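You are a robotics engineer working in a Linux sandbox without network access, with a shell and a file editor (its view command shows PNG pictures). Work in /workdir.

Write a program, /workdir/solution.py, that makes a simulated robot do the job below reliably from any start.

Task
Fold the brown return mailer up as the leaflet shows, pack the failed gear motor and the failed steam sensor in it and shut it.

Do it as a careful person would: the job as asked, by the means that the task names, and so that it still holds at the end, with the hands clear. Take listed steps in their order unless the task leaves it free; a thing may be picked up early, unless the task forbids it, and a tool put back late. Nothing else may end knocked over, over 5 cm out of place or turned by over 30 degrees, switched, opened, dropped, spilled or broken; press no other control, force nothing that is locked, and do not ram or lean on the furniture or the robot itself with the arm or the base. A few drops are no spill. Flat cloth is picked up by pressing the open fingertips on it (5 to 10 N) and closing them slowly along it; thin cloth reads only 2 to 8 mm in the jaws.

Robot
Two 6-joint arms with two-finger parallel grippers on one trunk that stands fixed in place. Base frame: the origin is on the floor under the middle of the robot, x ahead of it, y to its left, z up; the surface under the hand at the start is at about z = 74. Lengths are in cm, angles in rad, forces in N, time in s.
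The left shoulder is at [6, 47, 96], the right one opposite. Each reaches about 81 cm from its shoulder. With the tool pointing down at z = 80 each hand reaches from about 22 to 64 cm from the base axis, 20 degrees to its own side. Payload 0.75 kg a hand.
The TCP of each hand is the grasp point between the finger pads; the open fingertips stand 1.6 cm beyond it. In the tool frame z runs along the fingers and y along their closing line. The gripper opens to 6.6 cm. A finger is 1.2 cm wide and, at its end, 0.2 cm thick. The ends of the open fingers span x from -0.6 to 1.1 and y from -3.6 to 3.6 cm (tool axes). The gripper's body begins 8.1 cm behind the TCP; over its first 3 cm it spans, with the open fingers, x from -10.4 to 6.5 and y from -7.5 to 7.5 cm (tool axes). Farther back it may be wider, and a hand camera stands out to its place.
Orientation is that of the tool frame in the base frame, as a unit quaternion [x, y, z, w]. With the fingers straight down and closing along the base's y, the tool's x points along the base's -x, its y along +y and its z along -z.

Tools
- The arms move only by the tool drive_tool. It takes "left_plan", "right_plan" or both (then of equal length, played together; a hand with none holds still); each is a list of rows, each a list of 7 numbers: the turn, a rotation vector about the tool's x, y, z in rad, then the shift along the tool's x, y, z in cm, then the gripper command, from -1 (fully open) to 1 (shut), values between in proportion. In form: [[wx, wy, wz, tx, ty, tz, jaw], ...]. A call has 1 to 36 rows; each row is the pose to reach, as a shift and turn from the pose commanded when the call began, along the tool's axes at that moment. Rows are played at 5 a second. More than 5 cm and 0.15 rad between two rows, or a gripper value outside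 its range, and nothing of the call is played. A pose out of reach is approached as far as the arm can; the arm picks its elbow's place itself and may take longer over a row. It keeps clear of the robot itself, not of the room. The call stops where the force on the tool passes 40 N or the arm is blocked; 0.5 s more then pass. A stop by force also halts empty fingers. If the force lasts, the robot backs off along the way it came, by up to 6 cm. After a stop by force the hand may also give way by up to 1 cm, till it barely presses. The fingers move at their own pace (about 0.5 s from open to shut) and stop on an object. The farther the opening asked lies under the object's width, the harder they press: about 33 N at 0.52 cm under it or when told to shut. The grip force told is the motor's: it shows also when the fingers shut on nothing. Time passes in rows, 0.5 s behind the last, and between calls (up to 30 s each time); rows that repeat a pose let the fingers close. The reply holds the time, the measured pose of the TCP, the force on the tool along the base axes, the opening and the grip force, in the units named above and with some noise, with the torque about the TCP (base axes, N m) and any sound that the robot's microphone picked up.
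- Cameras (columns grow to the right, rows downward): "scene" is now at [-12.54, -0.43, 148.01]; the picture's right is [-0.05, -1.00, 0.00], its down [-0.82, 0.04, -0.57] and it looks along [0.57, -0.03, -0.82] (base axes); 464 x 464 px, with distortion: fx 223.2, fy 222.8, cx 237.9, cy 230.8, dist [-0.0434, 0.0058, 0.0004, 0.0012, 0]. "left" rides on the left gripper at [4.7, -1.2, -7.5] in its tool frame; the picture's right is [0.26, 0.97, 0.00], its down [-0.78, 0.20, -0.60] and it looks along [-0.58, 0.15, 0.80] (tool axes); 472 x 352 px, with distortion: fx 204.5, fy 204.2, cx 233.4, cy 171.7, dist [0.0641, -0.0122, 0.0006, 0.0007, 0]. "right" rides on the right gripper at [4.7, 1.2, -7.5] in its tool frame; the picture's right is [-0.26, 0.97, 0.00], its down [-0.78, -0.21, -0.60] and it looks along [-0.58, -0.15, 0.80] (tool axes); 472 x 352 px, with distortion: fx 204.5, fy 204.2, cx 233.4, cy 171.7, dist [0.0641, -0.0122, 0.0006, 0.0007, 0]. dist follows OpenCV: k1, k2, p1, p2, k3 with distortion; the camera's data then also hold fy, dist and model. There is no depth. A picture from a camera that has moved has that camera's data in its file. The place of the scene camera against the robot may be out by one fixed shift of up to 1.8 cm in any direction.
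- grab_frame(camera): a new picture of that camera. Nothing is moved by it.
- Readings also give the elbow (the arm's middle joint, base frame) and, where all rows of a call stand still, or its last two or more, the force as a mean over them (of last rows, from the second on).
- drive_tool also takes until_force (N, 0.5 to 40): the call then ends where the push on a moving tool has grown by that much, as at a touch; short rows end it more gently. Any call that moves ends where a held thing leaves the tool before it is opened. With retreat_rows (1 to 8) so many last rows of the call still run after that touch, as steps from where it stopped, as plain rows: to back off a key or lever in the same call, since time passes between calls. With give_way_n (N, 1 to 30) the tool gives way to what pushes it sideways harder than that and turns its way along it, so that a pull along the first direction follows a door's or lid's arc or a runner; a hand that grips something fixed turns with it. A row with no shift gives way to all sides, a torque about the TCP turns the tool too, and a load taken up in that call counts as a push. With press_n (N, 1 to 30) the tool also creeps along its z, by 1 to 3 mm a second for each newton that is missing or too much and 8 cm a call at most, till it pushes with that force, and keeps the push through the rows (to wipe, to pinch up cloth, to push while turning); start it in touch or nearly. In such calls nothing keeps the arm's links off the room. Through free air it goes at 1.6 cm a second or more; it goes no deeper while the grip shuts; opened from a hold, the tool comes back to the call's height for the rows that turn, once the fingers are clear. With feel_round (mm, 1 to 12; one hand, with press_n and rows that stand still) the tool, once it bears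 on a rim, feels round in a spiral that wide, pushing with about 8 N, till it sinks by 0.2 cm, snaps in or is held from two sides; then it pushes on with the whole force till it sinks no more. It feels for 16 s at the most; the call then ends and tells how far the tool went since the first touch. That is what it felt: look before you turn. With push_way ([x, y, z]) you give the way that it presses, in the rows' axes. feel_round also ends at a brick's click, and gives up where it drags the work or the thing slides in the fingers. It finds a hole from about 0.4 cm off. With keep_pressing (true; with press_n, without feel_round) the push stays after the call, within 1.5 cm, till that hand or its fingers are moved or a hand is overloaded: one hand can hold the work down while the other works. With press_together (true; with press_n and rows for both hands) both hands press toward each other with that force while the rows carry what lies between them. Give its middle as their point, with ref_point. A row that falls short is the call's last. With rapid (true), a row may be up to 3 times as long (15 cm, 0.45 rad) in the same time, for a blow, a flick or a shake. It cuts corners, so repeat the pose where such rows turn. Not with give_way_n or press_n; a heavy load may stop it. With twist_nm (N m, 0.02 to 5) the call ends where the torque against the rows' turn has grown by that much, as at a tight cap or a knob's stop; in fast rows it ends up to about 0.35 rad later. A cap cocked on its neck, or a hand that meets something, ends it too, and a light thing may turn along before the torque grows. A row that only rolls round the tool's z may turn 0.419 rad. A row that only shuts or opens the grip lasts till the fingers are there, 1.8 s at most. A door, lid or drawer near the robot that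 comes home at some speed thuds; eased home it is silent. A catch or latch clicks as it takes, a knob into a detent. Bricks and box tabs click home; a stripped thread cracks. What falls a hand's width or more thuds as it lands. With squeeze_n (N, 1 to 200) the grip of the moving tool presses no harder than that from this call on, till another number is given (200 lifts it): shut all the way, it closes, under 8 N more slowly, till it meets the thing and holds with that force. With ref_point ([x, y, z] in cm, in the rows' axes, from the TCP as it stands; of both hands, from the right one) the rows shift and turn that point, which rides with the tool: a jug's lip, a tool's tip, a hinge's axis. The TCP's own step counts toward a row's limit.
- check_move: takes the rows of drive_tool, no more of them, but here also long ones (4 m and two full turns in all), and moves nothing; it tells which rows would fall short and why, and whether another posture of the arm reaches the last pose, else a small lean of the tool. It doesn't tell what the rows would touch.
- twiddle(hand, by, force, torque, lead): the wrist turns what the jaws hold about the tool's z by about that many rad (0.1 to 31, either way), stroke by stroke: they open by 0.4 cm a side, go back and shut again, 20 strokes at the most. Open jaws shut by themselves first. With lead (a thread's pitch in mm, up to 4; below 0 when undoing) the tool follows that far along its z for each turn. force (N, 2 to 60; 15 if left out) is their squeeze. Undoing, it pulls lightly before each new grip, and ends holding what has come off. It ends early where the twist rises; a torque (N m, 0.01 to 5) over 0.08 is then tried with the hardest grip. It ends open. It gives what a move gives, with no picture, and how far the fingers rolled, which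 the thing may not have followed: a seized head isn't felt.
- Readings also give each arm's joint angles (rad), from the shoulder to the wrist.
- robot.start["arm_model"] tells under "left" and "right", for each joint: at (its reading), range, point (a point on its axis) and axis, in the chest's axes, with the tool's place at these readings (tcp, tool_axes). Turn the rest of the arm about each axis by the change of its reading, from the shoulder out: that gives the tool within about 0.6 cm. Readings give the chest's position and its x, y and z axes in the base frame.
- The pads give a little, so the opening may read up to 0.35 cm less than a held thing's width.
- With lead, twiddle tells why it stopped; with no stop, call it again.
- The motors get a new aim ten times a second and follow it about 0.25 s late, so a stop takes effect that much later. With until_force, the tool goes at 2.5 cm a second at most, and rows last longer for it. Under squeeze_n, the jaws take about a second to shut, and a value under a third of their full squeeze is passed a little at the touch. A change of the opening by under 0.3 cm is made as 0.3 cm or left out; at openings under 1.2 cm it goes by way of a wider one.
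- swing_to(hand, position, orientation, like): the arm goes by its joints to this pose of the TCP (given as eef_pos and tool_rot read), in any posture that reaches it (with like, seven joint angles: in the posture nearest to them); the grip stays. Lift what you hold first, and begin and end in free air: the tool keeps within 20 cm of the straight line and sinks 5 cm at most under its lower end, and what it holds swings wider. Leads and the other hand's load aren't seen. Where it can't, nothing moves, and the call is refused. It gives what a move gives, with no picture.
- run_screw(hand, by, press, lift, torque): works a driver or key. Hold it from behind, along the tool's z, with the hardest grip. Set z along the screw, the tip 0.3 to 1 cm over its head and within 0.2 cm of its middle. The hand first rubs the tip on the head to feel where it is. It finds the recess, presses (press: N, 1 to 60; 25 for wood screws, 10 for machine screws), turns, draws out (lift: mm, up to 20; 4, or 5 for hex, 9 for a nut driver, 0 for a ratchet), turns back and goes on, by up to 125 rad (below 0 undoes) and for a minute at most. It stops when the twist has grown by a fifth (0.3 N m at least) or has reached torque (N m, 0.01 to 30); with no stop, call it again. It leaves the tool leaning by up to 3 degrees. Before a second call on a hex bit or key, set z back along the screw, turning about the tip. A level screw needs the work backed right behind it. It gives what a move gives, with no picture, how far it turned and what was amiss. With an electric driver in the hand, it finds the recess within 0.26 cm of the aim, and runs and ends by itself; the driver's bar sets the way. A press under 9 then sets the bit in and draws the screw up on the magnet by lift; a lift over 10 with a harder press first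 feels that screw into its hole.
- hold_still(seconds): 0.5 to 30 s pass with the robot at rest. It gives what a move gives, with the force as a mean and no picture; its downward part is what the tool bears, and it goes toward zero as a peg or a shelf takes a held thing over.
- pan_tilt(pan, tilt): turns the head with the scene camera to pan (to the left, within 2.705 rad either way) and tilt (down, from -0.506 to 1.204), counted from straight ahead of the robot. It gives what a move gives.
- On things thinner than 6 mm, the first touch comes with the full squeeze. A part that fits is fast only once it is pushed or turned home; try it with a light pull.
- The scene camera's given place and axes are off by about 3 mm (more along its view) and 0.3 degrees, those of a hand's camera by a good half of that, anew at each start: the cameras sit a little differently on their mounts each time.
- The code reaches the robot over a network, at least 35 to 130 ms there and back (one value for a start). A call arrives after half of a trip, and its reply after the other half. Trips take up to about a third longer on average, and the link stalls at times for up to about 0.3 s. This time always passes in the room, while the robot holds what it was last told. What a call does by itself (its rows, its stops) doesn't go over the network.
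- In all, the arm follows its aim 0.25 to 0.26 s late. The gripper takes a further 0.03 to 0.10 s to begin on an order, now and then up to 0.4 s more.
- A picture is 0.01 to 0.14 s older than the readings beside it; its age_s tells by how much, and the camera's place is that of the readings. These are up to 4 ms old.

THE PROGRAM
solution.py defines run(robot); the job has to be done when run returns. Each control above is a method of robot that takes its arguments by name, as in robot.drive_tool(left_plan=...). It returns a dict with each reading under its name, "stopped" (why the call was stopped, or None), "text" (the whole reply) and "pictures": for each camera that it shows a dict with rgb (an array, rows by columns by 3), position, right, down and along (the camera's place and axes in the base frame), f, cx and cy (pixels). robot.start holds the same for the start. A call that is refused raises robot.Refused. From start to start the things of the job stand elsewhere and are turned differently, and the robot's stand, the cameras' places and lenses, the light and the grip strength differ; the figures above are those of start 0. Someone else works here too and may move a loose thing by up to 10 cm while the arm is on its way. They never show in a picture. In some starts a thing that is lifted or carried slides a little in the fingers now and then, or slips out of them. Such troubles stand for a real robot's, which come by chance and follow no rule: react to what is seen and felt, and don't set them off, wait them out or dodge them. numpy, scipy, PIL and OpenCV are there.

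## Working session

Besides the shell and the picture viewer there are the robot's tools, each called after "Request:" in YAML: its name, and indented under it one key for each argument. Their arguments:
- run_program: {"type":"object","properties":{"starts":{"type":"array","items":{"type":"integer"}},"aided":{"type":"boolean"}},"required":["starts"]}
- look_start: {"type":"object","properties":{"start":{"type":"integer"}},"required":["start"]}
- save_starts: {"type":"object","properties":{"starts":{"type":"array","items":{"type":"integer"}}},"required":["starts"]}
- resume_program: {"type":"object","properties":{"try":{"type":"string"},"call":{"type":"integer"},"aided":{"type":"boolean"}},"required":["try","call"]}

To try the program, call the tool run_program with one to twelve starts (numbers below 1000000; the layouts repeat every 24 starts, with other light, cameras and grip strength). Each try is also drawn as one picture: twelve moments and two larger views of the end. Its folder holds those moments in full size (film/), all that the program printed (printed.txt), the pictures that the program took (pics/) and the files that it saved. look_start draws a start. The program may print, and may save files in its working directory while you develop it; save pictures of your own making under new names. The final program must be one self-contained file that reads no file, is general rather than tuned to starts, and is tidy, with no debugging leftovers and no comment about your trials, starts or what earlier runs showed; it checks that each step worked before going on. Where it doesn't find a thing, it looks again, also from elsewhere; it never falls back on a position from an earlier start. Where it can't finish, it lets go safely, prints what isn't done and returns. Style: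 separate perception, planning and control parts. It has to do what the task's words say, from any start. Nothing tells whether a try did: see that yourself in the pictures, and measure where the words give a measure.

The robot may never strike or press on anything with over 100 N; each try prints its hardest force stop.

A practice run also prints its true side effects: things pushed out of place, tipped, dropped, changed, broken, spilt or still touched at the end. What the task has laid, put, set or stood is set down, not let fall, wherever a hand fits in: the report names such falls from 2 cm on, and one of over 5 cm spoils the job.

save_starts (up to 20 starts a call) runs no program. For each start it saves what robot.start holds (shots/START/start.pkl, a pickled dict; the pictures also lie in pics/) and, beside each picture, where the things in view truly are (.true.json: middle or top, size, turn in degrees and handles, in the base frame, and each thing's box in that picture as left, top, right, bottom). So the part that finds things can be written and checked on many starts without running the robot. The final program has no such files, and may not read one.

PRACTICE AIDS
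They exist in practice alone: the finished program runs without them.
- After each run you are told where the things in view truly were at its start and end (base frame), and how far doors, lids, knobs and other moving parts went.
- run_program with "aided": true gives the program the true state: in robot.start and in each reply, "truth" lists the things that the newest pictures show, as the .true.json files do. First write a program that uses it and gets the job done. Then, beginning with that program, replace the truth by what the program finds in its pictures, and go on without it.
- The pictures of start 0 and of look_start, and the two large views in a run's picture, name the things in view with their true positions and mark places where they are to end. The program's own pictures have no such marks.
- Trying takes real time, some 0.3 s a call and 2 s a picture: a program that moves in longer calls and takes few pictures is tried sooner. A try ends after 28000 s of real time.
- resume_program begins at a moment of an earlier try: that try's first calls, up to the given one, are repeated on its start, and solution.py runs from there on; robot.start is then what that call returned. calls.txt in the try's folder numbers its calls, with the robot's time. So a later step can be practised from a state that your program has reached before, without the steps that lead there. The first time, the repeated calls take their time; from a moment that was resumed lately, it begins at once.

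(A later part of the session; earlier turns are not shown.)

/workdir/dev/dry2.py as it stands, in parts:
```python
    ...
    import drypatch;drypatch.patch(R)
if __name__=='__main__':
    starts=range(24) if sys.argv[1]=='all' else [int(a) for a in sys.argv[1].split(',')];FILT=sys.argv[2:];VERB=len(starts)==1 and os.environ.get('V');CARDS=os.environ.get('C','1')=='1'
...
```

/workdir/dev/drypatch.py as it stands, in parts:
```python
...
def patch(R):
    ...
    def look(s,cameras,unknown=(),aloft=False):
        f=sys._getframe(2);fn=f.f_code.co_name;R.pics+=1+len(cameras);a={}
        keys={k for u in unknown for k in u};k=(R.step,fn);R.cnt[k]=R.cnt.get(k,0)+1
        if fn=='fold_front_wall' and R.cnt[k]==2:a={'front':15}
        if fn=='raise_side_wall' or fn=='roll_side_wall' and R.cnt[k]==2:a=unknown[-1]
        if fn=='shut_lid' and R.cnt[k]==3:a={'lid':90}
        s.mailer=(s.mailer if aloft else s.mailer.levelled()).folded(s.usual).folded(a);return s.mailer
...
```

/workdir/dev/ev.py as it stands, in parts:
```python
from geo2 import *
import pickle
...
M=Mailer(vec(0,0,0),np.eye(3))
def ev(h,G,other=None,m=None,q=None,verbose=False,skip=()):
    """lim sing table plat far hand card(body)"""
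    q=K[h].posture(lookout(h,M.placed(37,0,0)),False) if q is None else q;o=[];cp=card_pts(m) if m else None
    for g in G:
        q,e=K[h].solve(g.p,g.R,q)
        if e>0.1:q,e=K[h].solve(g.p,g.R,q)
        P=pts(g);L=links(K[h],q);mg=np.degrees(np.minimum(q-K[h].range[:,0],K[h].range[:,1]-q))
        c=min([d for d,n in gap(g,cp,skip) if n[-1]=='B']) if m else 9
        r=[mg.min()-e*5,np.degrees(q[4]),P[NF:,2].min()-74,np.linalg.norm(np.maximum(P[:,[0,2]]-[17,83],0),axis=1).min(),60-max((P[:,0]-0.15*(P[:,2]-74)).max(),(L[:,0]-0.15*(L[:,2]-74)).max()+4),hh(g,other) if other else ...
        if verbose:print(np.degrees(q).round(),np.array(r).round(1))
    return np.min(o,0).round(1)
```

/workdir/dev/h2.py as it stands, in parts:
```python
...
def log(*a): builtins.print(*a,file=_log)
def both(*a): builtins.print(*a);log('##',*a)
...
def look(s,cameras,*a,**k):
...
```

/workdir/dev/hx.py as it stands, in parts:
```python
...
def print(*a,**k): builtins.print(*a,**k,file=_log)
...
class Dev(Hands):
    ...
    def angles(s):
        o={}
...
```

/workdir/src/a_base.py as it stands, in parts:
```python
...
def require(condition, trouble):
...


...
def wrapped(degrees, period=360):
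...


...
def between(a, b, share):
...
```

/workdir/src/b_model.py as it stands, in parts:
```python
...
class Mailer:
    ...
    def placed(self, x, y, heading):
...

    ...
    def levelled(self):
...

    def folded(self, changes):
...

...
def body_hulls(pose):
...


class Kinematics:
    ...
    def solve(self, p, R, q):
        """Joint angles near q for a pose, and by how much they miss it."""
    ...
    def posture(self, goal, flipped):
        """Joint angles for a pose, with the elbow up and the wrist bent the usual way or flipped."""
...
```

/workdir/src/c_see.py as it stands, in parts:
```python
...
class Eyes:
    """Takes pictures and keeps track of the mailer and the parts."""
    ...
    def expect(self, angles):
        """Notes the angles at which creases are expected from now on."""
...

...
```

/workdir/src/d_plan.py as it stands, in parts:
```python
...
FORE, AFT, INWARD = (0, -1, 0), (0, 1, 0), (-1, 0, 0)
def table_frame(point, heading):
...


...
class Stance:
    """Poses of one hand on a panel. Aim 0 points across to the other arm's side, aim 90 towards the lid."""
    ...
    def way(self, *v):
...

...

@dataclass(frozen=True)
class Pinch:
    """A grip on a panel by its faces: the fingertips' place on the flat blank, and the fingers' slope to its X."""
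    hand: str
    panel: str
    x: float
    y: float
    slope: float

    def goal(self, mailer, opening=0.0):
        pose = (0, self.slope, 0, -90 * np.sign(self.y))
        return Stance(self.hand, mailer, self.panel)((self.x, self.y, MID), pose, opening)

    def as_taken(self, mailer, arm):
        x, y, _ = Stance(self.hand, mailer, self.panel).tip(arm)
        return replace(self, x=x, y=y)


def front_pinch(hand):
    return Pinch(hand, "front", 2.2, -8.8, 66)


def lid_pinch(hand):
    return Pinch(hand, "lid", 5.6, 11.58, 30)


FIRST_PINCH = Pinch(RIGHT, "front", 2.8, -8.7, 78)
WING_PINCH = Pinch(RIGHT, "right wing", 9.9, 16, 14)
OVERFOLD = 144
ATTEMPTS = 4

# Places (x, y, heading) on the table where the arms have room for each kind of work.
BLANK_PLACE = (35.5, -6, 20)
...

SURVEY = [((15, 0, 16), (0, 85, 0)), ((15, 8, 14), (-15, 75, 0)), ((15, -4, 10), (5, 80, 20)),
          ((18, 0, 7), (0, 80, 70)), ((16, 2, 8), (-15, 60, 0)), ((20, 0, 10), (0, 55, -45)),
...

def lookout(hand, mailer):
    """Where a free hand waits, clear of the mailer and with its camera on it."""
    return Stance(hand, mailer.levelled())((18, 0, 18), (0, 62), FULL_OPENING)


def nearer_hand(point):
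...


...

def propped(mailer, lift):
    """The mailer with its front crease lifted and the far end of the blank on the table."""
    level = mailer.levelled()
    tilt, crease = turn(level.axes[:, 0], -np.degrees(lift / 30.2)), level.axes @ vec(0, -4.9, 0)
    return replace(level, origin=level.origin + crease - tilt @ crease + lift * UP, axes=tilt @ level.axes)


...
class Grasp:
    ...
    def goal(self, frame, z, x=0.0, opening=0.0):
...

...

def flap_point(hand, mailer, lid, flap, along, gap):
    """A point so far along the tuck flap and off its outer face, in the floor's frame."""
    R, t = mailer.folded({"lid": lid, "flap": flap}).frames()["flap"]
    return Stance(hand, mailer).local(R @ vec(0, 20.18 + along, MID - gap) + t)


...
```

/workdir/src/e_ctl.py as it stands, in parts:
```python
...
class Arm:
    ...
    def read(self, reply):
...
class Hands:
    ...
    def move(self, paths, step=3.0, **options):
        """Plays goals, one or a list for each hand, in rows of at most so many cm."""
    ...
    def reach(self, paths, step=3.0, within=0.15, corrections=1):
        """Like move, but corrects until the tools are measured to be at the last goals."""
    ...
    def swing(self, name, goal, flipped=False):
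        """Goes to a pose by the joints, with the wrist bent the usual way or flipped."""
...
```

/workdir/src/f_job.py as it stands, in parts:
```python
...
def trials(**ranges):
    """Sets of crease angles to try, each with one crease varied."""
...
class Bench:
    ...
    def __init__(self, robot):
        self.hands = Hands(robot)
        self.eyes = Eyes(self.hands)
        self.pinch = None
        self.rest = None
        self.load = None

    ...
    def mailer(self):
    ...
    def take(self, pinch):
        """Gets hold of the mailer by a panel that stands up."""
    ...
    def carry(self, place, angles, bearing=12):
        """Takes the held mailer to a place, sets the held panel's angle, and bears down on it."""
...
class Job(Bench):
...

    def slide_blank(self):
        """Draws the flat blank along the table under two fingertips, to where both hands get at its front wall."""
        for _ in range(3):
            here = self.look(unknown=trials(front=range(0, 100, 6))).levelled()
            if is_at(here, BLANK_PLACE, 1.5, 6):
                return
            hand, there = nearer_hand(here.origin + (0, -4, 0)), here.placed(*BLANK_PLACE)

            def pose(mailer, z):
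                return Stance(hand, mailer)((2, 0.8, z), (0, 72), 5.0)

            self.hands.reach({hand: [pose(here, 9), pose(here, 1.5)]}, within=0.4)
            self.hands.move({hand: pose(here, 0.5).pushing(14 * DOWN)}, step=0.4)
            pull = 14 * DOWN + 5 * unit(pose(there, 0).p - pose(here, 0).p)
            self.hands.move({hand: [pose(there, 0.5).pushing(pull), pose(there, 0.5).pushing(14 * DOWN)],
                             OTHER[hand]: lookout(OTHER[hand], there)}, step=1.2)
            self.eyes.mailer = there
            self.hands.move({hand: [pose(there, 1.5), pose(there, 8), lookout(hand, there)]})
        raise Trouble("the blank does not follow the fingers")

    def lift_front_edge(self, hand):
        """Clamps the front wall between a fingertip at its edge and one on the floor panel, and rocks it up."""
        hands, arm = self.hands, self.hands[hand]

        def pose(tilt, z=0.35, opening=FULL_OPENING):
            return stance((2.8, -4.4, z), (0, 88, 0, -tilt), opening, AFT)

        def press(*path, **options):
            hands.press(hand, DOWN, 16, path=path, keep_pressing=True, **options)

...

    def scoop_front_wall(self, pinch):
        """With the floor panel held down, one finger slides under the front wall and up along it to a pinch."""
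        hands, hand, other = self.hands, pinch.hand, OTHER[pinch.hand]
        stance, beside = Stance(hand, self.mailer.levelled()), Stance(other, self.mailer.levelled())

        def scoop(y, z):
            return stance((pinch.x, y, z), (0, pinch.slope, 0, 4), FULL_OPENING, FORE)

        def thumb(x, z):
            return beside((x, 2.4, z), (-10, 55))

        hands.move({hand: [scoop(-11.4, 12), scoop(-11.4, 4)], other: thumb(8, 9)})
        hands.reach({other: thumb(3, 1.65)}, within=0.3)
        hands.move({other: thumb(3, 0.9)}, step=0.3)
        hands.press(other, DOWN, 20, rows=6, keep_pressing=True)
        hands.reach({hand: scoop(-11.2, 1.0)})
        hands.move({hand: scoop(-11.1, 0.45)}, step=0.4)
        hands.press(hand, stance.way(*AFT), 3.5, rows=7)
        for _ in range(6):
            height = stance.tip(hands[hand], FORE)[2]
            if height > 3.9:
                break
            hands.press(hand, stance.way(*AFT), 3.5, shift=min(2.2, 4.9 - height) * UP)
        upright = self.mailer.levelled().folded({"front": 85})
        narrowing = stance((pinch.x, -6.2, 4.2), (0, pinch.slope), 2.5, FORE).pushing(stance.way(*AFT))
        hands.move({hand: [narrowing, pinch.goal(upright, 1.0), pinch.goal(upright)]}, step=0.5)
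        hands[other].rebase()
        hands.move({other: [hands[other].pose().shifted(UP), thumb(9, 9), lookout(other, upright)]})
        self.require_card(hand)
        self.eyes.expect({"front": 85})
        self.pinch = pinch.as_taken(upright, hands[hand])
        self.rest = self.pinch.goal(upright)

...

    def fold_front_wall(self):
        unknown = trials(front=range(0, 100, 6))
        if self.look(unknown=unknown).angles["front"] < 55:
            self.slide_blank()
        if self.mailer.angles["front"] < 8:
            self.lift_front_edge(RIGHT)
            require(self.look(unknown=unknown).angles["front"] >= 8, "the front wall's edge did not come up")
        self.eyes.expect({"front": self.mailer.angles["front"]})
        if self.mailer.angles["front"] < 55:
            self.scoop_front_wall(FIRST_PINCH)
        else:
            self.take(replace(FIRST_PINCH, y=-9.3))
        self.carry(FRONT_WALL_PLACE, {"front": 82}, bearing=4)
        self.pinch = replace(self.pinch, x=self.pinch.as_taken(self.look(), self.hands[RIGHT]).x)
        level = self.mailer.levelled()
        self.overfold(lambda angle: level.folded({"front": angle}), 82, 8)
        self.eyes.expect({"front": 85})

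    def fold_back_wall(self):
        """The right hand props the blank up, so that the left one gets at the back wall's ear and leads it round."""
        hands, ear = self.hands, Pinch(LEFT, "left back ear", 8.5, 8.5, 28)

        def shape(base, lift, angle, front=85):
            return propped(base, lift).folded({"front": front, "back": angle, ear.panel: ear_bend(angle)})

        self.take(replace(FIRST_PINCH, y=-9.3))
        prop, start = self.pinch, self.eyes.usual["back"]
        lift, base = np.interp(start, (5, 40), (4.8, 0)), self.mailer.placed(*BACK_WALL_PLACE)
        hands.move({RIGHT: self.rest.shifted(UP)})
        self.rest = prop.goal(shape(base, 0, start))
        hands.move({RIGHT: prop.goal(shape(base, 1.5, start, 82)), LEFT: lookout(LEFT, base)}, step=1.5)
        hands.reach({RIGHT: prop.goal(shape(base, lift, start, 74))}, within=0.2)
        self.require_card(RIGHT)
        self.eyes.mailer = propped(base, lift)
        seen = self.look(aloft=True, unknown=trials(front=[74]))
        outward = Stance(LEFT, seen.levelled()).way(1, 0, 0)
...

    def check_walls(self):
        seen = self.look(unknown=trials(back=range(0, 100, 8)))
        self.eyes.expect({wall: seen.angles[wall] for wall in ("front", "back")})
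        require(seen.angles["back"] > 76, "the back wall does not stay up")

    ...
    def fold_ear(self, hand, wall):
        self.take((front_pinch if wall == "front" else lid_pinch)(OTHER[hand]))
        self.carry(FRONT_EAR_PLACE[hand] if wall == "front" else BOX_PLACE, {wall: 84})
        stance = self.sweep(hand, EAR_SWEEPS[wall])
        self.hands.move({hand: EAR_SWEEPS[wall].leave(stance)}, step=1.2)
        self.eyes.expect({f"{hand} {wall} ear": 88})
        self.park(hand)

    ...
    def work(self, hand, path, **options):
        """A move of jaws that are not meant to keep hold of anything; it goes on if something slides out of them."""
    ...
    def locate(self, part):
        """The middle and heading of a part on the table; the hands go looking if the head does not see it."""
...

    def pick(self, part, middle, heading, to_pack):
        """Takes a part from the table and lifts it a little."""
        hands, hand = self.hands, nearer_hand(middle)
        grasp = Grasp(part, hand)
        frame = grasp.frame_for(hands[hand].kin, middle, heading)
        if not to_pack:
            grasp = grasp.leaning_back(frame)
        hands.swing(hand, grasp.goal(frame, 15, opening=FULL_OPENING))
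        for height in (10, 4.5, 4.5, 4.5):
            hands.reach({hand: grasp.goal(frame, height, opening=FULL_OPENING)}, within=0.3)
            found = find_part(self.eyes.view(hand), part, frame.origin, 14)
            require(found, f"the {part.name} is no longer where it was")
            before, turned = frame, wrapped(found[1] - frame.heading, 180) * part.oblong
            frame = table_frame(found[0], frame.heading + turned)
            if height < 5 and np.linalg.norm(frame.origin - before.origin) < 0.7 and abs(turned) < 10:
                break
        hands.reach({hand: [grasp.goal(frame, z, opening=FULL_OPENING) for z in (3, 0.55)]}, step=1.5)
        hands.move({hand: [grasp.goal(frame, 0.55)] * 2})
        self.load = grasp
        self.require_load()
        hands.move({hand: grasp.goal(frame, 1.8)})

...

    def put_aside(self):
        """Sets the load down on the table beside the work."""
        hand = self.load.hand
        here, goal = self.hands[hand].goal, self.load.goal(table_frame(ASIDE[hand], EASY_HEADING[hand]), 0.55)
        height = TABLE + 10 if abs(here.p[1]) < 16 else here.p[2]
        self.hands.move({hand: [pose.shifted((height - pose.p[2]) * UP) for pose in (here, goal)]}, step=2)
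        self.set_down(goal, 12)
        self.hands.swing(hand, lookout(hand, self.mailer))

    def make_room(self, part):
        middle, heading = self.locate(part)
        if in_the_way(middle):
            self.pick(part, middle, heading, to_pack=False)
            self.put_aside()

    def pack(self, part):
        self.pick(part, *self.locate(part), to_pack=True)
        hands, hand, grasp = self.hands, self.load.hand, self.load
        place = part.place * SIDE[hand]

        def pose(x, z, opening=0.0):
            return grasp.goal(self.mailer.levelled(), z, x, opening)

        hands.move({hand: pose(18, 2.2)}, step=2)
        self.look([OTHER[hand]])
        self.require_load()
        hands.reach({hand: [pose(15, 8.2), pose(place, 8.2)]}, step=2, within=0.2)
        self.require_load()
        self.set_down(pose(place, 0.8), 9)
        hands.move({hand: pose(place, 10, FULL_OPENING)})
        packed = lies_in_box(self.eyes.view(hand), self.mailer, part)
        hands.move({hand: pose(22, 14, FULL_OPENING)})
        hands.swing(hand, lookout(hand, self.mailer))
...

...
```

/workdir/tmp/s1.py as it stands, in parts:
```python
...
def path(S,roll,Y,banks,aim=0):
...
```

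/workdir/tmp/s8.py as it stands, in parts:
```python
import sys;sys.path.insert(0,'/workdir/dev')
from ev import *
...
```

```bash
cd /workdir; cat > tmp/e1.py <<'X'
import sys;sys.path.insert(0,'/workdir/dev')
from ev import *
np.set_printoptions(suppress=True,linewidth=200)
L=[(35.2,4.8,-18),(35.2,-6.2,-19),(39.8,-1.9,-31),(37.6,1.9,-32),(35.3,-12.4,-19),(39.4,-3,-30),(35.3,1.1,16),(36.1,-1,-32),(38.1,-.3,-27),(35.2,-12.4,-15),(37.6,-3.4,-27),(34.9,-4.1,-28),(35.2,-.9,-31),(35.2,7.8,29),(35.9,-1.8,21),(38.3,6.3,-14),(33.5,4.6,31),(33.5,5.2,-38),(38.1,-5.7,38),(36.6,-2.9,36),(34.2,-13.4,15),(36.6,-8.6,4),(38.2,-2.6,-30),(35.1,-1.9,8)]
if __name__=='__main__':
  print('lim sing table plat far hand card')
  for n,pl in enumerate(L):
    m=M.placed(*pl);o=f'{n:2d} {pl}'
    for h in (RIGHT,LEFT):
        S=Stance(h,m);B=Stance(OTHER[h],m)
        lift=[S((2.8,-4.4,0.35),(0,88,0,-t),6.6,AFT) for t in (0,14,30)]
        sc=[S((2.8,y,z),(0,78,0,4),6.6,FORE) for y,z in((-11.4,4),(-11.1,.3),(-9,4))]+[replace(FIRST_PINCH,hand=h).goal(m.folded({'front':85}))]
        th=B((3,2.4,0.3),(-10,55))
        a=ev(h,lift);b=ev(h,sc,th);c=ev(OTHER[h],[th])
        o+=f' | {h[0]} lift{a[[0,1,3]]} scoop{b[[0,1,3,5]]} th{c[[0,1]]}'
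    print(o)
X
python tmp/e1.py
```

```text
lim sing table plat far hand card
 0 (35.2, 4.8, -18) | r lift[ 9.9 62.7  1.9] scoop[23.  44.6  0.7  2.8] th[23.2 51.5] | l lift[19.9 43.4  3.8] scoop[39.3 29.8  3.6  2.8] th[26.  21.5]
 1 (35.2, -6.2, -19) | r lift[26.8 45.5  1.8] scoop[37.3 29.3  0.7  2.8] th[ 9.6 58.2] | l lift[-48.   58.6   3.9] scoop[26.5 42.2  3.7  2.8] th[35.5 21.9]
 2 (39.8, -1.9, -31) | r lift[17.8 57.8  6.7] scoop[26.5 41.5  5.3  2.8] th[-11.7  78.6] | l lift[-72.1  56.   10. ] scoop[27.8 44.4 10.2  2.8] th[30.9 14.7]
 3 (37.6, 1.9, -32) | r lift[14.7 62.8  4.6] scoop[22.  46.7  3.2  2.8] th[ 9.9 69.7] | l lift[ 9.1 49.   8. ] scoop[33.9 38.6  8.2  2.8] th[29.4 11.7]
 4 (35.3, -12.4, -19) | r lift[33.  38.3  1.9] scoop[43.7 22.2  0.8  2.8] th[-36.5  69.2] | l lift[-71.4  72.6   4. ] scoop[16.  52.3  3.8  2.8] th[39.  25.2]
 5 (39.4, -3, -30) | r lift[19.7 55.4  6.3] scoop[28.5 39.3  4.9  2.8] th[-15.1  77.9] | l lift[-72.2  57.2   9.5] scoop[26.9 44.8  9.6  2.8] th[31.9 15.4]
 6 (35.3, 1.1, 16) | r lift[10.2 51.   3.8] scoop[32.8 35.6  3.5  2.8] th[30.9 22.9] | l lift[19.8 52.   2. ] scoop[31.7 35.1  0.9  2.8] th[18.1 51.8]
 7 (36.1, -1, -32) | r lift[20.9 56.4  3.1] scoop[27.3 41.2  1.7  2.8] th[ 8.2 69.4] | l lift[ 4.9 51.3  6.5] scoop[32.  39.8  6.7  2.8] th[33.1 10.5]
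 8 (38.1, -0.3, -27) | r lift[17.  58.   4.8] scoop[26.5 41.4  3.5  2.8] th[ 8.9 67.1] | l lift[ 3.9 52.1  7.8] scoop[31.5 39.7  7.8  2.8] th[30.2 16.3]
 9 (35.2, -12.4, -15) | r lift[32.6 37.6  1.9] scoop[44.3 21.4  0.8  2.8] th[-8.9 62.8] | l lift[-70.1  73.3   3.6] scoop[16.1 52.   3.3  2.8] th[38.3 27.6]
10 (37.6, -3.4, -27) | r lift[21.9 52.6  4.3] scoop[30.9 36.6  3.   2.8] th[ 4.5 69.4] | l lift[-38.   56.    7.3] scoop[28.2 42.5  7.3  2.8] th[33.1 16.5]
11 (34.9, -4.1, -28) | r lift[25.7 49.9  1.7] scoop[33.1 34.7  0.4  2.8] th[ 7.8 65.8] | l lift[-9.3 54.6  4.7] scoop[29.4 40.9  4.8  2.8] th[35.8 14.2]
12 (35.2, -0.9, -31) | r lift[21.6 55.7  2.1] scoop[28.  40.6  0.7  2.8] th[10.5 66.5] | l lift[ 7.2 50.4  5.4] scoop[32.8 38.5  5.6  2.8] th[33.5 10.5]
13 (35.2, 7.8, 29) | r lift[-29.1  61.    5.2] scoop[24.2 46.2  5.3  2.8] th[38.3 16.1] | l lift[29.7 45.3  2. ] scoop[37.1 30.4  0.7  2.8] th[-16.4  74. ]
14 (35.9, -1.8, 21) | r lift[13.9 47.5  4.8] scoop[35.7 33.9  4.7  2.8] th[29.  19.1] | l lift[15.3 58.2  2.5] scoop[26.3 41.2  1.3  2.8] th[18.2 56.1]
15 (38.3, 6.3, -14) | r lift[-15.  68.   5.] scoop[19.4 47.9  4.   2.8] th[22.5 51.9] | l lift[18.8 44.3  6.6] scoop[38.5 30.6  6.2  2.8] th[20.4 29.5]
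16 (33.5, 4.6, 31) | r lift[-6.5 54.2  3.8] scoop[29.7 41.   3.9  2.8] th[37.5 12. ] | l lift[27.9 48.9  0.5] scoop[33.7 34.6  0.   2.8] th[ 7.3 67.2]
17 (33.5, 5.2, -38) | r lift[ 9.4 61.8  1. ] scoop[16.4 54.   0.   2.8] th[17.1 66.3] | l lift[19.5 42.1  4.9] scoop[39.8 33.9  5.3  2.8] th[29.5  5.2]
18 (38.1, -5.7, 38) | r lift[14.3 45.6  9.2] scoop[36.5 38.4  9.9  2.8] th[25.9 10.4] | l lift[ 1.3 70.2  5.5] scoop[11.9 58.   4.   2.8] th[10.6 73.9]
19 (36.6, -2.9, 36) | r lift[12.  47.1  7.6] scoop[35.3 38.2  8.   2.8] th[29.6  7.8] | l lift[12.9 62.7  3.9] scoop[19.6 49.9  2.4  2.8] th[10.6 71.2]
20 (34.2, -13.4, 15) | r lift[31.1 33.9  2.6] scoop[47.6 21.7  2.3  2.8] th[15.3 29. ] | l lift[-80.9  84.6   0.9] scoop[ 6.1 61.9  0.   2.8] th[31.4 47.8]
21 (36.6, -8.6, 4) | r lift[25.1 40.9  4.3] scoop[41.6 25.6  3.7  2.8] th[15.9 38.1] | l lift[-76.5  68.9   3.9] scoop[19.  48.1  3.1  2.8] th[29.6 41.5]
22 (38.2, -2.6, -30) | r lift[20.6 55.   5.1] scoop[28.8 39.1  3.7  2.8] th[ 2.  73.6] | l lift[-34.2  55.4   8.3] scoop[28.5 43.1  8.4  2.8] th[32.5 14.3]
23 (35.1, -1.9, 8) | r lift[17.4 47.4  3. ] scoop[36.  31.3  2.5  2.8] th[26.4 29.6] | l lift[13.9 55.   2.1] scoop[29.5 37.3  1.2  2.8] th[24.6 43.2]
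```

```bash
cd /workdir; cat > tmp/e2.py <<'X'
import sys;sys.path.insert(0,'/workdir/dev');sys.path.insert(0,'/workdir/tmp')
from e1 import *
print(np.degrees(K[LEFT].range).round().tolist(),np.degrees(K[RIGHT].range).round().tolist())
m=M.placed(*L[1]);S=Stance(LEFT,m)
ev(LEFT,[S((2.8,-4.4,0.35),(0,88,0,-t),6.6,AFT) for t in (0,14,30)],verbose=True)
m=M.placed(*L[4]);B=Stance(LEFT,m)
ev(LEFT,[B((3,2.4,0.3),(-10,55))],verbose=True)
for n,pl in enumerate(L):
    m=M.placed(*pl);o=f'{n:2d} {pl}'
    for h in (RIGHT,LEFT):
        S=Stance(h,m);o+=f' | {h[0]}'
        for x,p in((2.8,88),(5.5,88),(2.8,80),(5.5,80)):
            a=ev(h,[S((x,-4.4,0.35),(0,p,0,-t),6.6,AFT) for t in (0,14,30)])
            o+=f' {a[0]:.0f}/{a[1]:.0f}/{a[3]:.1f}'
    print(o)
X
python tmp/e2.py; grep -n "def lift" -A45 dev/ops.py | head -90
```

```text
[[-175.0, 175.0], [-104.0, 70.0], [2.0, 178.0], [-175.0, 175.0], [-105.0, 126.0], [-175.0, 175.0]] [[-175.0, 175.0], [-104.0, 70.0], [2.0, 178.0], [-175.0, 175.0], [-105.0, 126.0], [-175.0, 175.0]]
[ 64.  50.  70.   2.  59. -46.] [20.4 58.6  8.7  3.9 24.4 20.   9. ]
[ 60.  58.  53.  11.  78. -52.] [12.1 78.4  8.   7.  22.  20.   9. ]
[ 57.  70.  18.  20. 108. -49.] [-48.  108.2   6.    9.3  19.   20.    9. ]
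[ 50.  70.  25.  35.  69. -78.] [-36.5  69.2   3.6  16.4  11.7  20.    9. ]
 0 (35.2, 4.8, -18) | r 10/63/1.9 16/57/1.0 16/48/1.4 21/44/0.6 | l 20/43/3.8 22/41/4.7 22/36/4.3 24/35/5.1
 1 (35.2, -6.2, -19) | r 27/46/1.8 30/42/1.0 30/33/1.4 34/30/0.5 | l -48/59/3.9 1/55/4.8 2/49/4.4 7/47/5.3
 2 (39.8, -1.9, -31) | r 18/58/6.7 23/53/5.3 23/44/6.1 27/40/4.7 | l -72/56/10.0 -24/54/11.4 -18/51/10.7 0/50/12.1
 3 (37.6, 1.9, -32) | r 15/63/4.6 20/58/3.2 20/49/3.9 25/44/2.5 | l 9/49/8.0 11/48/9.4 12/45/8.7 13/45/10.1
 4 (35.3, -12.4, -19) | r 33/38/1.9 36/35/1.1 36/26/1.5 39/23/0.6 | l -71/73/4.0 -55/67/4.9 -56/60/4.5 -17/56/5.4
 5 (39.4, -3, -30) | r 20/55/6.3 24/51/4.9 24/42/5.6 28/38/4.3 | l -72/57/9.5 -42/55/10.8 -30/52/10.1 -8/51/11.5
 6 (35.3, 1.1, 16) | r 10/51/3.8 14/48/4.5 14/42/4.1 18/40/4.9 | l 20/52/2.0 24/48/1.3 24/39/1.6 28/35/0.9
 7 (36.1, -1, -32) | r 21/56/3.1 25/52/1.7 26/43/2.4 29/39/1.0 | l 5/51/6.5 8/50/7.9 8/47/7.2 10/46/8.6
 8 (38.1, -0.3, -27) | r 17/58/4.8 22/53/3.6 22/44/4.3 26/40/3.0 | l 4/52/7.8 8/50/9.0 8/47/8.4 10/45/9.6
 9 (35.2, -12.4, -15) | r 33/38/1.9 36/34/1.2 36/26/1.6 38/23/0.9 | l -70/73/3.6 -53/67/4.3 -35/60/3.9 -78/55/4.6
10 (37.6, -3.4, -27) | r 22/53/4.3 26/48/3.1 26/40/3.8 30/36/2.5 | l -38/56/7.3 -3/54/8.5 0/50/7.9 5/48/9.1
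11 (34.9, -4.1, -28) | r 26/50/1.7 30/46/0.5 30/37/1.1 33/33/0.0 | l -9/55/4.7 4/52/6.0 4/48/5.3 8/46/6.6
12 (35.2, -0.9, -31) | r 22/56/2.1 26/51/0.8 26/42/1.5 30/38/0.1 | l 7/50/5.4 10/49/6.8 10/45/6.1 13/44/7.5
13 (35.2, 7.8, 29) | r -29/61/5.2 -71/58/6.5 -75/54/5.8 -29/52/7.1 | l 30/45/2.0 33/42/0.8 33/33/1.4 36/29/0.1
14 (35.9, -1.8, 21) | r 14/48/4.8 17/45/5.8 17/41/5.3 19/39/6.3 | l 15/58/2.5 20/53/1.6 21/44/2.1 25/40/1.1
15 (38.3, 6.3, -14) | r -15/68/5.0 8/62/4.4 8/53/4.7 14/48/4.0 | l 19/44/6.6 21/42/7.2 21/37/6.9 24/36/7.6
16 (33.5, 4.6, 31) | r -6/54/3.8 4/52/5.1 5/48/4.4 8/47/5.8 | l 28/49/0.5 32/45/0.1 32/36/0.0 35/32/0.0
17 (33.5, 5.2, -38) | r 9/62/1.0 16/57/0.2 16/48/0.2 21/44/0.0 | l 20/42/4.9 20/41/6.5 21/40/5.7 21/40/7.4
18 (38.1, -5.7, 38) | r 14/46/9.2 15/45/10.7 15/44/10.3 16/44/12.0 | l 1/70/5.5 11/64/3.9 11/54/4.8 17/49/3.1
19 (36.6, -2.9, 36) | r 12/47/7.6 14/46/9.2 14/44/8.4 15/44/10.0 | l 13/63/3.9 19/57/2.3 19/48/3.1 24/44/1.5
20 (34.2, -13.4, 15) | r 31/34/2.6 33/32/3.3 33/28/3.0 34/27/3.6 | l -81/85/0.9 -51/77/0.4 -27/67/0.6 5/58/0.0
21 (36.6, -8.6, 4) | r 25/41/4.3 28/38/4.5 28/32/4.4 30/30/4.6 | l -76/69/3.9 0/62/3.7 2/54/3.8 9/49/3.6
22 (38.2, -2.6, -30) | r 21/55/5.1 25/50/3.7 25/42/4.4 29/38/3.1 | l -34/55/8.3 -6/54/9.6 -1/50/8.9 4/49/10.3
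23 (35.1, -1.9, 8) | r 17/47/3.0 21/44/3.4 21/38/3.2 24/35/3.6 | l 14/55/2.1 19/51/1.7 19/42/1.9 23/38/1.5
5:def lift_edge(b,h,at,out,aim,pitch=88,angle=25,N=16,sq=9,step=0.23):
6-    """inner tip at `at` (x,y), outer finger toward `out`"""
7-    IN=tuple(-np.array(out));sg=np.sign(out[0]*sind(aim)+out[1]*cosd(aim))
8-    z0=0.32+0.95*max(0,cosd(pitch))
9-    def G(tilt,z=z0,w=6.6,cmd=None):
10-        g=S((*at,z),(aim,pitch,0,sg*tilt),w,IN);return replace(g,opening=w if cmd is None else cmd)
11-    def sh(t): T=b.st(h);b.show(t+f' in{T.tip(b[h],IN)} out{T.tip(b[h],out)} w{b[h].width} t{b.last["time"]}')
12-    for attempt in range(3):
13-        S=b.st(h)
14-        b.reach({h:[G(-2,4),G(-2,z0+0.8)]},tries=2);b.move({h:G(-2,z0+0.05)},step=0.3)
15-        b.press(h,DN,N,rows=6,keep_pressing=True)
16-        for i in range(3):
17-            e=step-(S.tip(b[h],IN)[2]-S.tip(b[h],out)[2])
18-            if abs(e)<0.03:break
19-            b.press(h,DN,N,path=[G(0)]+[G(-np.degrees(e/6.6))]*2,keep_pressing=True)
20-        b.press(h,DN,N,path=[G(0),G(0,cmd=0)],squeeze_n=sq,keep_pressing=True);sh('squeeze')
21-        w=b[h].width
22-        b.press(h,DN,N,path=[G(14*k/4,w=w,cmd=0) for k in range(5)],keep_pressing=True);sh('tilt')
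23-        if hx.DRY or b[h].width>w-0.4:break
24-        let_go(b,h)
25-    else: raise Trouble('no lift')
26-    b.press(h,DN,N,path=[G(14+(angle-14)*k/3,w=w,cmd=0) for k in range(4)],keep_pressing=True);sh('tilt')
27-    let_go(b,h);sh('let go')
28-def let_go(b,h,up=3,w=6.6):
29-    b[h].rebase();p=b[h].pose();z=p.R[:,2];w0=b[h].width;rise=abs(p.R[2,1])*(w-w0)/2
30-    b.move({h:[replace(p,opening=w).shifted(UP*(0.5+rise)),replace(p,opening=w).shifted(UP*(up+rise)-z)]},step=1.0,squeeze_n=200)
31-def wall_grip(S,s,th,X=10,r=4.2,beta=55,w=0,back=0):
32-    return S((X+back*cosd(beta),s*(4.9+(r+back*sind(beta))*cosd(th)),0.15+(r+back*sind(beta))*sind(th)),(0,beta,0,s*(th-90)),w)
33-def park(b,h):
34-    return b.st(h)((20,0,16),(20,80,0,0),6.6)
35-def hold(b,h,at,att,N=17,via=(4,0,8)):
36-    S=b.st(h);z0=0.32+0.95*cosd(att[1])*abs(cosd(att[2]))
37-    b.reach({h:[S(vec(*at,z0)+via,att),S((*at,z0+0.8),att)]},tries=1,within=0.3);b.move({h:S((*at,z0+0.05),att)},step=0.3)
38-    b.press(h,DN,N,rows=6,keep_pressing=True);b.show('hold',h)
39-def unhold(b,h,by=(6,0,8)):
40-    S=b.st(h);b[h].rebase();p=b[h].pose();b.move({h:[p.shifted(UP*1.0),p.shifted(S.way(*by))]})
41-
42-
43-def HOME(h,x=33.5,y=0,yaw=-90,side=None): return Stance(h,vec(x,y,74),turn(UP,yaw),side)
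44-def front_wall(b,h):
45-    o=OTHER[h];X=2.8;OUT=(0,-1,0);att=(0,78,0,4);be=78
46-    lift_edge(b,h,(X,-4.35),OUT,0,angle=30,sq=10);S=b.st(h)
47-    b.move({h:S((X,-11.4,3),att,6.6,OUT),o:b.st(o)((8,2.4,9),(-10,55,0,0))})
48-    hold(b,o,(3,2.4),(-10,55,0,0),20)
49-    b.reach({h:S((X,-11.2,1.0),att,6.6,OUT)},tries=1);b.move({h:S((X,-11.1,0.45),att,6.6,OUT)},step=0.4);b.show('behind',h,finger=OUT)
50-    b.press(h,S.way(0,1,0),3.5,rows=7);b.show('in',h,finger=OUT)
```

```bash
cd /workdir; cp -r src tmp/src_v1; python - <<'X'
import re
def sub(f,a,b,n=1):
    s=open(f).read();assert s.count(a)>=1,(f,a);assert n==0 or s.count(a)==n,(f,a,s.count(a));open(f,'w').write(s.replace(a,b))
def cut(f,a,b,new):
    s=open(f).read();i=s.index(a);j=s.index(b,i);open(f,'w').write(s[:i]+new+s[j:])
P='src/d_plan.py';J='src/f_job.py'
cut(P,'FIRST_PINCH =','SURVEY =','''def first_pinch(hand):
    return Pinch(hand, "front", 2.8, -8.7, 78)


WING_PINCH = Pinch(RIGHT, "right wing", 9.9, 16, 14)
OVERFOLD = 144
ATTEMPTS = 4

# Places (x, y, heading) on the table where the right arm has room for each kind of work.
FRONT_WALL_PLACE = (34.5, -3, -20)
BACK_WALL_PLACE = (35, 3, 26)
FRONT_EAR_PLACE = (39, 0, 16)
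BOX_PLACE = (36, 0, 0)
ASIDE = (43, -39, -55)

# The front corner (x, z) of the robot's base, and the x beyond which other things stand on the table.
BASE_CORNER = vec(17, 83)
BACK_OF_TABLE = 60

''')
sub(P,'def lookout(hand','''def for_hand(hand, place):
    x, y, heading = place
    return x, y * SIDE[hand], heading * SIDE[hand]


def leeway(kin, goals):
    """How much room an arm has along these poses, of which 1 is ample."""
    try:
        q = kin.posture(goals[0], flipped=False)
    except Trouble:
        return -np.inf
    margins = [1]
    for goal in goals:
        q, miss = kin.solve(goal.p, goal.R, q)
        hull = np.vstack(body_hulls(goal))
        to_limits, wrist_bend = np.degrees(abs(kin.range - q[:, None]).min()), np.degrees(q[4])
        to_base = np.linalg.norm(np.maximum(hull[:, ::2] - BASE_CORNER, 0), axis=1).min()
        to_back = BACK_OF_TABLE - (hull[:, 0] - 0.15 * (hull[:, 2] - TABLE)).max()
        margins += [to_limits / 18 - miss, wrist_bend / 20, to_base / 3, 0.7 + to_back / 10]
    return min(margins)


def lookout(hand''')
sub(P,'def propped(mailer','''def edge_clamp(stance, x, tilt, z=0.35, opening=FULL_OPENING):
    """One fingertip on the floor panel and the other at the front wall's edge, tilted so that the edge rises."""
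    return stance((x, -4.4, z), (0, 88, 0, -tilt), opening, AFT)


def plan_edge_clamp(kins, mailer):
    """The hand and the X at which to lift the front wall's edge."""
    def room(option):
        hand, x = option
        return leeway(kins[hand], [edge_clamp(Stance(hand, mailer), x, tilt) for tilt in (0, 15, 30)])

    return max([(hand, x) for x in (2.8, -2.8, 5.5, -5.5) for hand in SIDE], key=room)


def scoop(pinch, mailer, y, z):
    """The front finger at a point under the front wall, on its way to a pinch."""
    return Stance(pinch.hand, mailer)((pinch.x, y, z), (0, pinch.slope, 0, 4), FULL_OPENING, FORE)


def thumb(hand, mailer, aim, x=3.0, z=0.3):
    """The shut fingers on the floor panel."""
    return Stance(hand, mailer)((x, 2.4, z), (aim, 55))


def plan_scoop(kins, mailer):
    """The hand that scoops the front wall up, and the aim of the one that holds the floor panel down."""
    def room(option):
        hand, aim = option
        return min(leeway(kins[hand], [scoop(first_pinch(hand), mailer, *tip) for tip in ((-11.2, 0.3), (-9, 4))]),
                   leeway(kins[OTHER[hand]], [thumb(OTHER[hand], mailer, aim, *tip) for tip in ((8, 9), (3, 0.3))]))

    return max([(hand, aim) for aim in (-10, -25, -40) for hand in SIDE], key=room)


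def propped(mailer''')
cut(P,'@dataclass(frozen=True)\nclass Grasp','def flap_point','''@dataclass(frozen=True)
class Grasp:
    """A grip on a part by its width. With a pitch under 90 the hand leans away from the frame's Y."""
    part: Part
    hand: str
    pitch: float

    def goal(self, frame, z, x=0.0, opening=0.0):
        return Stance(self.hand, frame)((x, 0, z), (90, self.pitch, 180), opening)


def plan_grasp(kins, part, middle, heading, targets, pitches):
    """The grip, the frame in which to take a part that lies so, and the target frame, that leave the most room."""
    def room(option):
        grasp, frame, target = option
        start, end = grasp.goal(frame, 0.5), grasp.goal(target, 2)
        path = [grasp.goal(frame, 15), *[between(start, end, share) for share in np.linspace(0, 1, 7)]]
        return leeway(kins[hand], path) - abs(wrapped(frame.heading - target.heading)) / 1000

    hand = nearer_hand(middle)
    headings = (heading, heading + 180) if part.oblong else vec(0, -30, -55, -80) * SIDE[hand]
    return max([(Grasp(part, hand, pitch), table_frame(middle, heading), target)
                for pitch in pitches for heading in headings for target in targets], key=room)


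def places_aside(hand):
    """Two frames for a part that is set down beside the work; it lies the same way in both."""
    *point, heading = for_hand(hand, ASIDE)
    return [table_frame(point, heading), table_frame(point, heading + 180)]


''')
cut(J,'    def slide_blank','    def lift_front_edge','')
cut(J,'    def lift_front_edge','        def press(*path','''    def lift_front_edge(self):
        """Clamps the front wall between a fingertip at its edge and one on the floor panel, and rocks it up."""
        hand, x = plan_edge_clamp(self.kins, self.mailer.levelled())
        hands, arm = self.hands, self.hands[hand]

        def pose(tilt, z=0.35, opening=FULL_OPENING):
            return edge_clamp(stance, x, tilt, z, opening)

''')
cut(J,'    def scoop_front_wall','        hands.press(hand, stance.way(*AFT), 3.5, rows=7)','''    def scoop_front_wall(self):
        """With the floor panel held down, one finger slides under the front wall and up along it to a pinch."""
        hands, blank = self.hands, self.mailer.levelled()
        hand, aim = plan_scoop(self.kins, blank)
        other, pinch, stance = OTHER[hand], first_pinch(hand), Stance(hand, blank)
        under, on_floor = partial(scoop, pinch, blank), partial(thumb, other, blank, aim)
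        hands.move({hand: [under(-11.4, 12), under(-11.4, 4)], other: on_floor(8, 9)})
        hands.reach({other: on_floor(z=1.65)}, within=0.3)
        hands.move({other: on_floor(z=0.9)}, step=0.3)
        hands.press(other, DOWN, 20, rows=6, keep_pressing=True)
        hands.reach({hand: under(-11.2, 1.0)})
        hands.move({hand: under(-11.1, 0.45)}, step=0.4)
''')
sub(J,'upright = self.mailer.levelled().folded({"front": 85})','upright = blank.folded({"front": 85})')
sub(J,'thumb(9, 9)','on_floor(9, 9)')
cut(J,'    def fold_front_wall','        level = self.mailer.levelled()\n        self.overfold','''    def take_front_wall(self):
        """Gets hold of the raised front wall, unless a hand has it already."""
        if not self.pinch:
            self.take(replace(first_pinch(plan_scoop(self.kins, self.look().levelled())[0]), y=-9.3))

    def fold_front_wall(self):
        unknown = trials(front=range(0, 100, 6))
        if self.look(unknown=unknown).angles["front"] < 8:
            self.lift_front_edge()
            require(self.look(unknown=unknown).angles["front"] >= 8, "the front wall's edge did not come up")
        self.eyes.expect({"front": self.mailer.angles["front"]})
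        if self.mailer.angles["front"] < 55:
            self.scoop_front_wall()
        self.take_front_wall()
        hand = self.pinch.hand
        self.carry(for_hand(hand, FRONT_WALL_PLACE), {"front": 82}, bearing=4)
        self.pinch = replace(self.pinch, x=self.pinch.as_taken(self.look(), self.hands[hand]).x)
''')
s=open(J).read();i=s.index('    def fold_back_wall');j=s.index('    def check_walls');b=s[i:j]
b=b.replace('''        """The right hand props the blank up, so that the left one gets at the back wall's ear and leads it round."""
        hands, ear = self.hands, Pinch(LEFT, "left back ear", 8.5, 8.5, 28)
''','''        """One hand props the blank up, so that the other one gets at the back wall's ear and leads the wall round."""
        self.take_front_wall()
        hands, prop, start = self.hands, self.pinch, self.eyes.usual["back"]
        holder, hand = prop.hand, OTHER[prop.hand]
        ear = Pinch(hand, hand + " back ear", 8.5, 8.5, 28)
''').replace('''        self.take(replace(FIRST_PINCH, y=-9.3))
        prop, start = self.pinch, self.eyes.usual["back"]
''','').replace('RIGHT','holder').replace('LEFT','hand').replace('placed(*BACK_WALL_PLACE)','placed(*for_hand(holder, BACK_WALL_PLACE))')
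open(J,'w').write(s[:i]+b+s[j:])
sub(J,'FRONT_EAR_PLACE[hand]','for_hand(hand, FRONT_EAR_PLACE)')
sub(J,'''        self.eyes = Eyes(self.hands)
''','''        self.kins = {hand: self.hands[hand].kin for hand in SIDE}
        self.eyes = Eyes(self.hands)
''')
cut(J,'    def pick(self','        hands.swing(hand, grasp.goal(frame, 15','''    def pick(self, grasp, frame):
        """Takes a part from the table and lifts it a little."""
        hands, hand, part = self.hands, grasp.hand, grasp.part
''')
cut(J,'    def put_aside','        height = TABLE + 10','''    def put_aside(self, target):
        """Sets the load down on the table beside the work."""
        hand = self.load.hand
        here, goal = self.hands[hand].goal, self.load.goal(target, 0.55)
''')
sub(J,'''            self.pick(part, middle, heading, to_pack=False)
            self.put_aside()
''','''            grasp, frame, target = plan_grasp(self.kins, part, middle, heading, places_aside(nearer_hand(middle)),
                                              pitches=(90, 76, 104))
            self.pick(grasp, frame)
            self.put_aside(target)
''')
sub(J,'''        self.pick(part, *self.locate(part), to_pack=True)
        hands, hand, grasp = self.hands, self.load.hand, self.load
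        place = part.place * SIDE[hand]
''','''        grasp, frame, _ = plan_grasp(self.kins, part, *self.locate(part), [self.mailer.levelled()], pitches=[76])
        self.pick(grasp, frame)
        hands, hand, place = self.hands, grasp.hand, part.place * SIDE[grasp.hand]
''')
sub(J,'            self.put_aside()\n        self.load = None','            self.put_aside(places_aside(self.load.hand)[0])\n        self.load = None')
sub('dev/drypatch.py',"if fn=='fold_front_wall' and R.cnt[k]==2","if fn=='fold_front_wall' and R.cnt[k]==2")
X
cat >> dev/h2.py <<'X'
def logged(name):
    o=getattr(f_job,name)
    def f(*a,**k):
        t=time.process_time();r=o(*a,**k);log(f'PLAN {name} {time.process_time()-t:.1f}s',[x if not isinstance(x,(Mailer,Grasp)) else round(x.heading) if isinstance(x,Mailer) else x.pitch for x in r]);return r
    setattr(f_job,name,f)
for n in('plan_edge_clamp','plan_scoop','plan_grasp'):logged(n)
X
time dev/dall move 'front wall' 'back wall' pack
```

```text
== fold the front wall up
    l PLAT 2.7[0,1,2,3,4,5,7,8,9,10,11]; LIM2 12.0[0,1,2,3,4,5,7,8,9,10,11]; HAND 2.2[2,3,5,7,8,10,11]
== fold the back wall up
    r LIM6 13.8[0,1,2,3,4,5,7,8,9,10,11]
== fold the front wall up
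    r PLAT 2.7[3,6,7]; LIM2 13.9[6]
== pack the steam sensor
    r LIM6 12.1[3]; SING 17.6[3]
== move the gear motor out of the way
    l FAR 2.8[4]
== fold the back wall up
    l LIM6 13.9[6]
== move the steam sensor out of the way
    r FAR 2.0[7]
== fold the front wall up
    r PLAT 1.8[12,13,14,16,18,19,20,23]; HAND 2.1[13,14,16,18,19]; LIM2 13.9[13,14,16,18,19,20,23]
    l HAND 2.1[12,17,22]; PLAT 2.0[12,15,17,19,21,22]; LIM2 13.9[12,15,17,21,22]
== fold the back wall up
    r LIM6 13.8[12,15,17,21,22]
== move the steam sensor out of the way
    r FAR -2.3[13,16,20,21]
== fold the back wall up
    l LIM6 13.8[13,14,16,18,19,20,23]
real	1m35.482s
user	3m3.015s
sys	0m1.035s
```

```bash
cd /workdir; sed -i 's/pitches=(90, 76, 104)/pitches=(90, 76, 108)/' src/f_job.py; dev/stub "stop=9,attempts=2"
```

```text
(no output)
```

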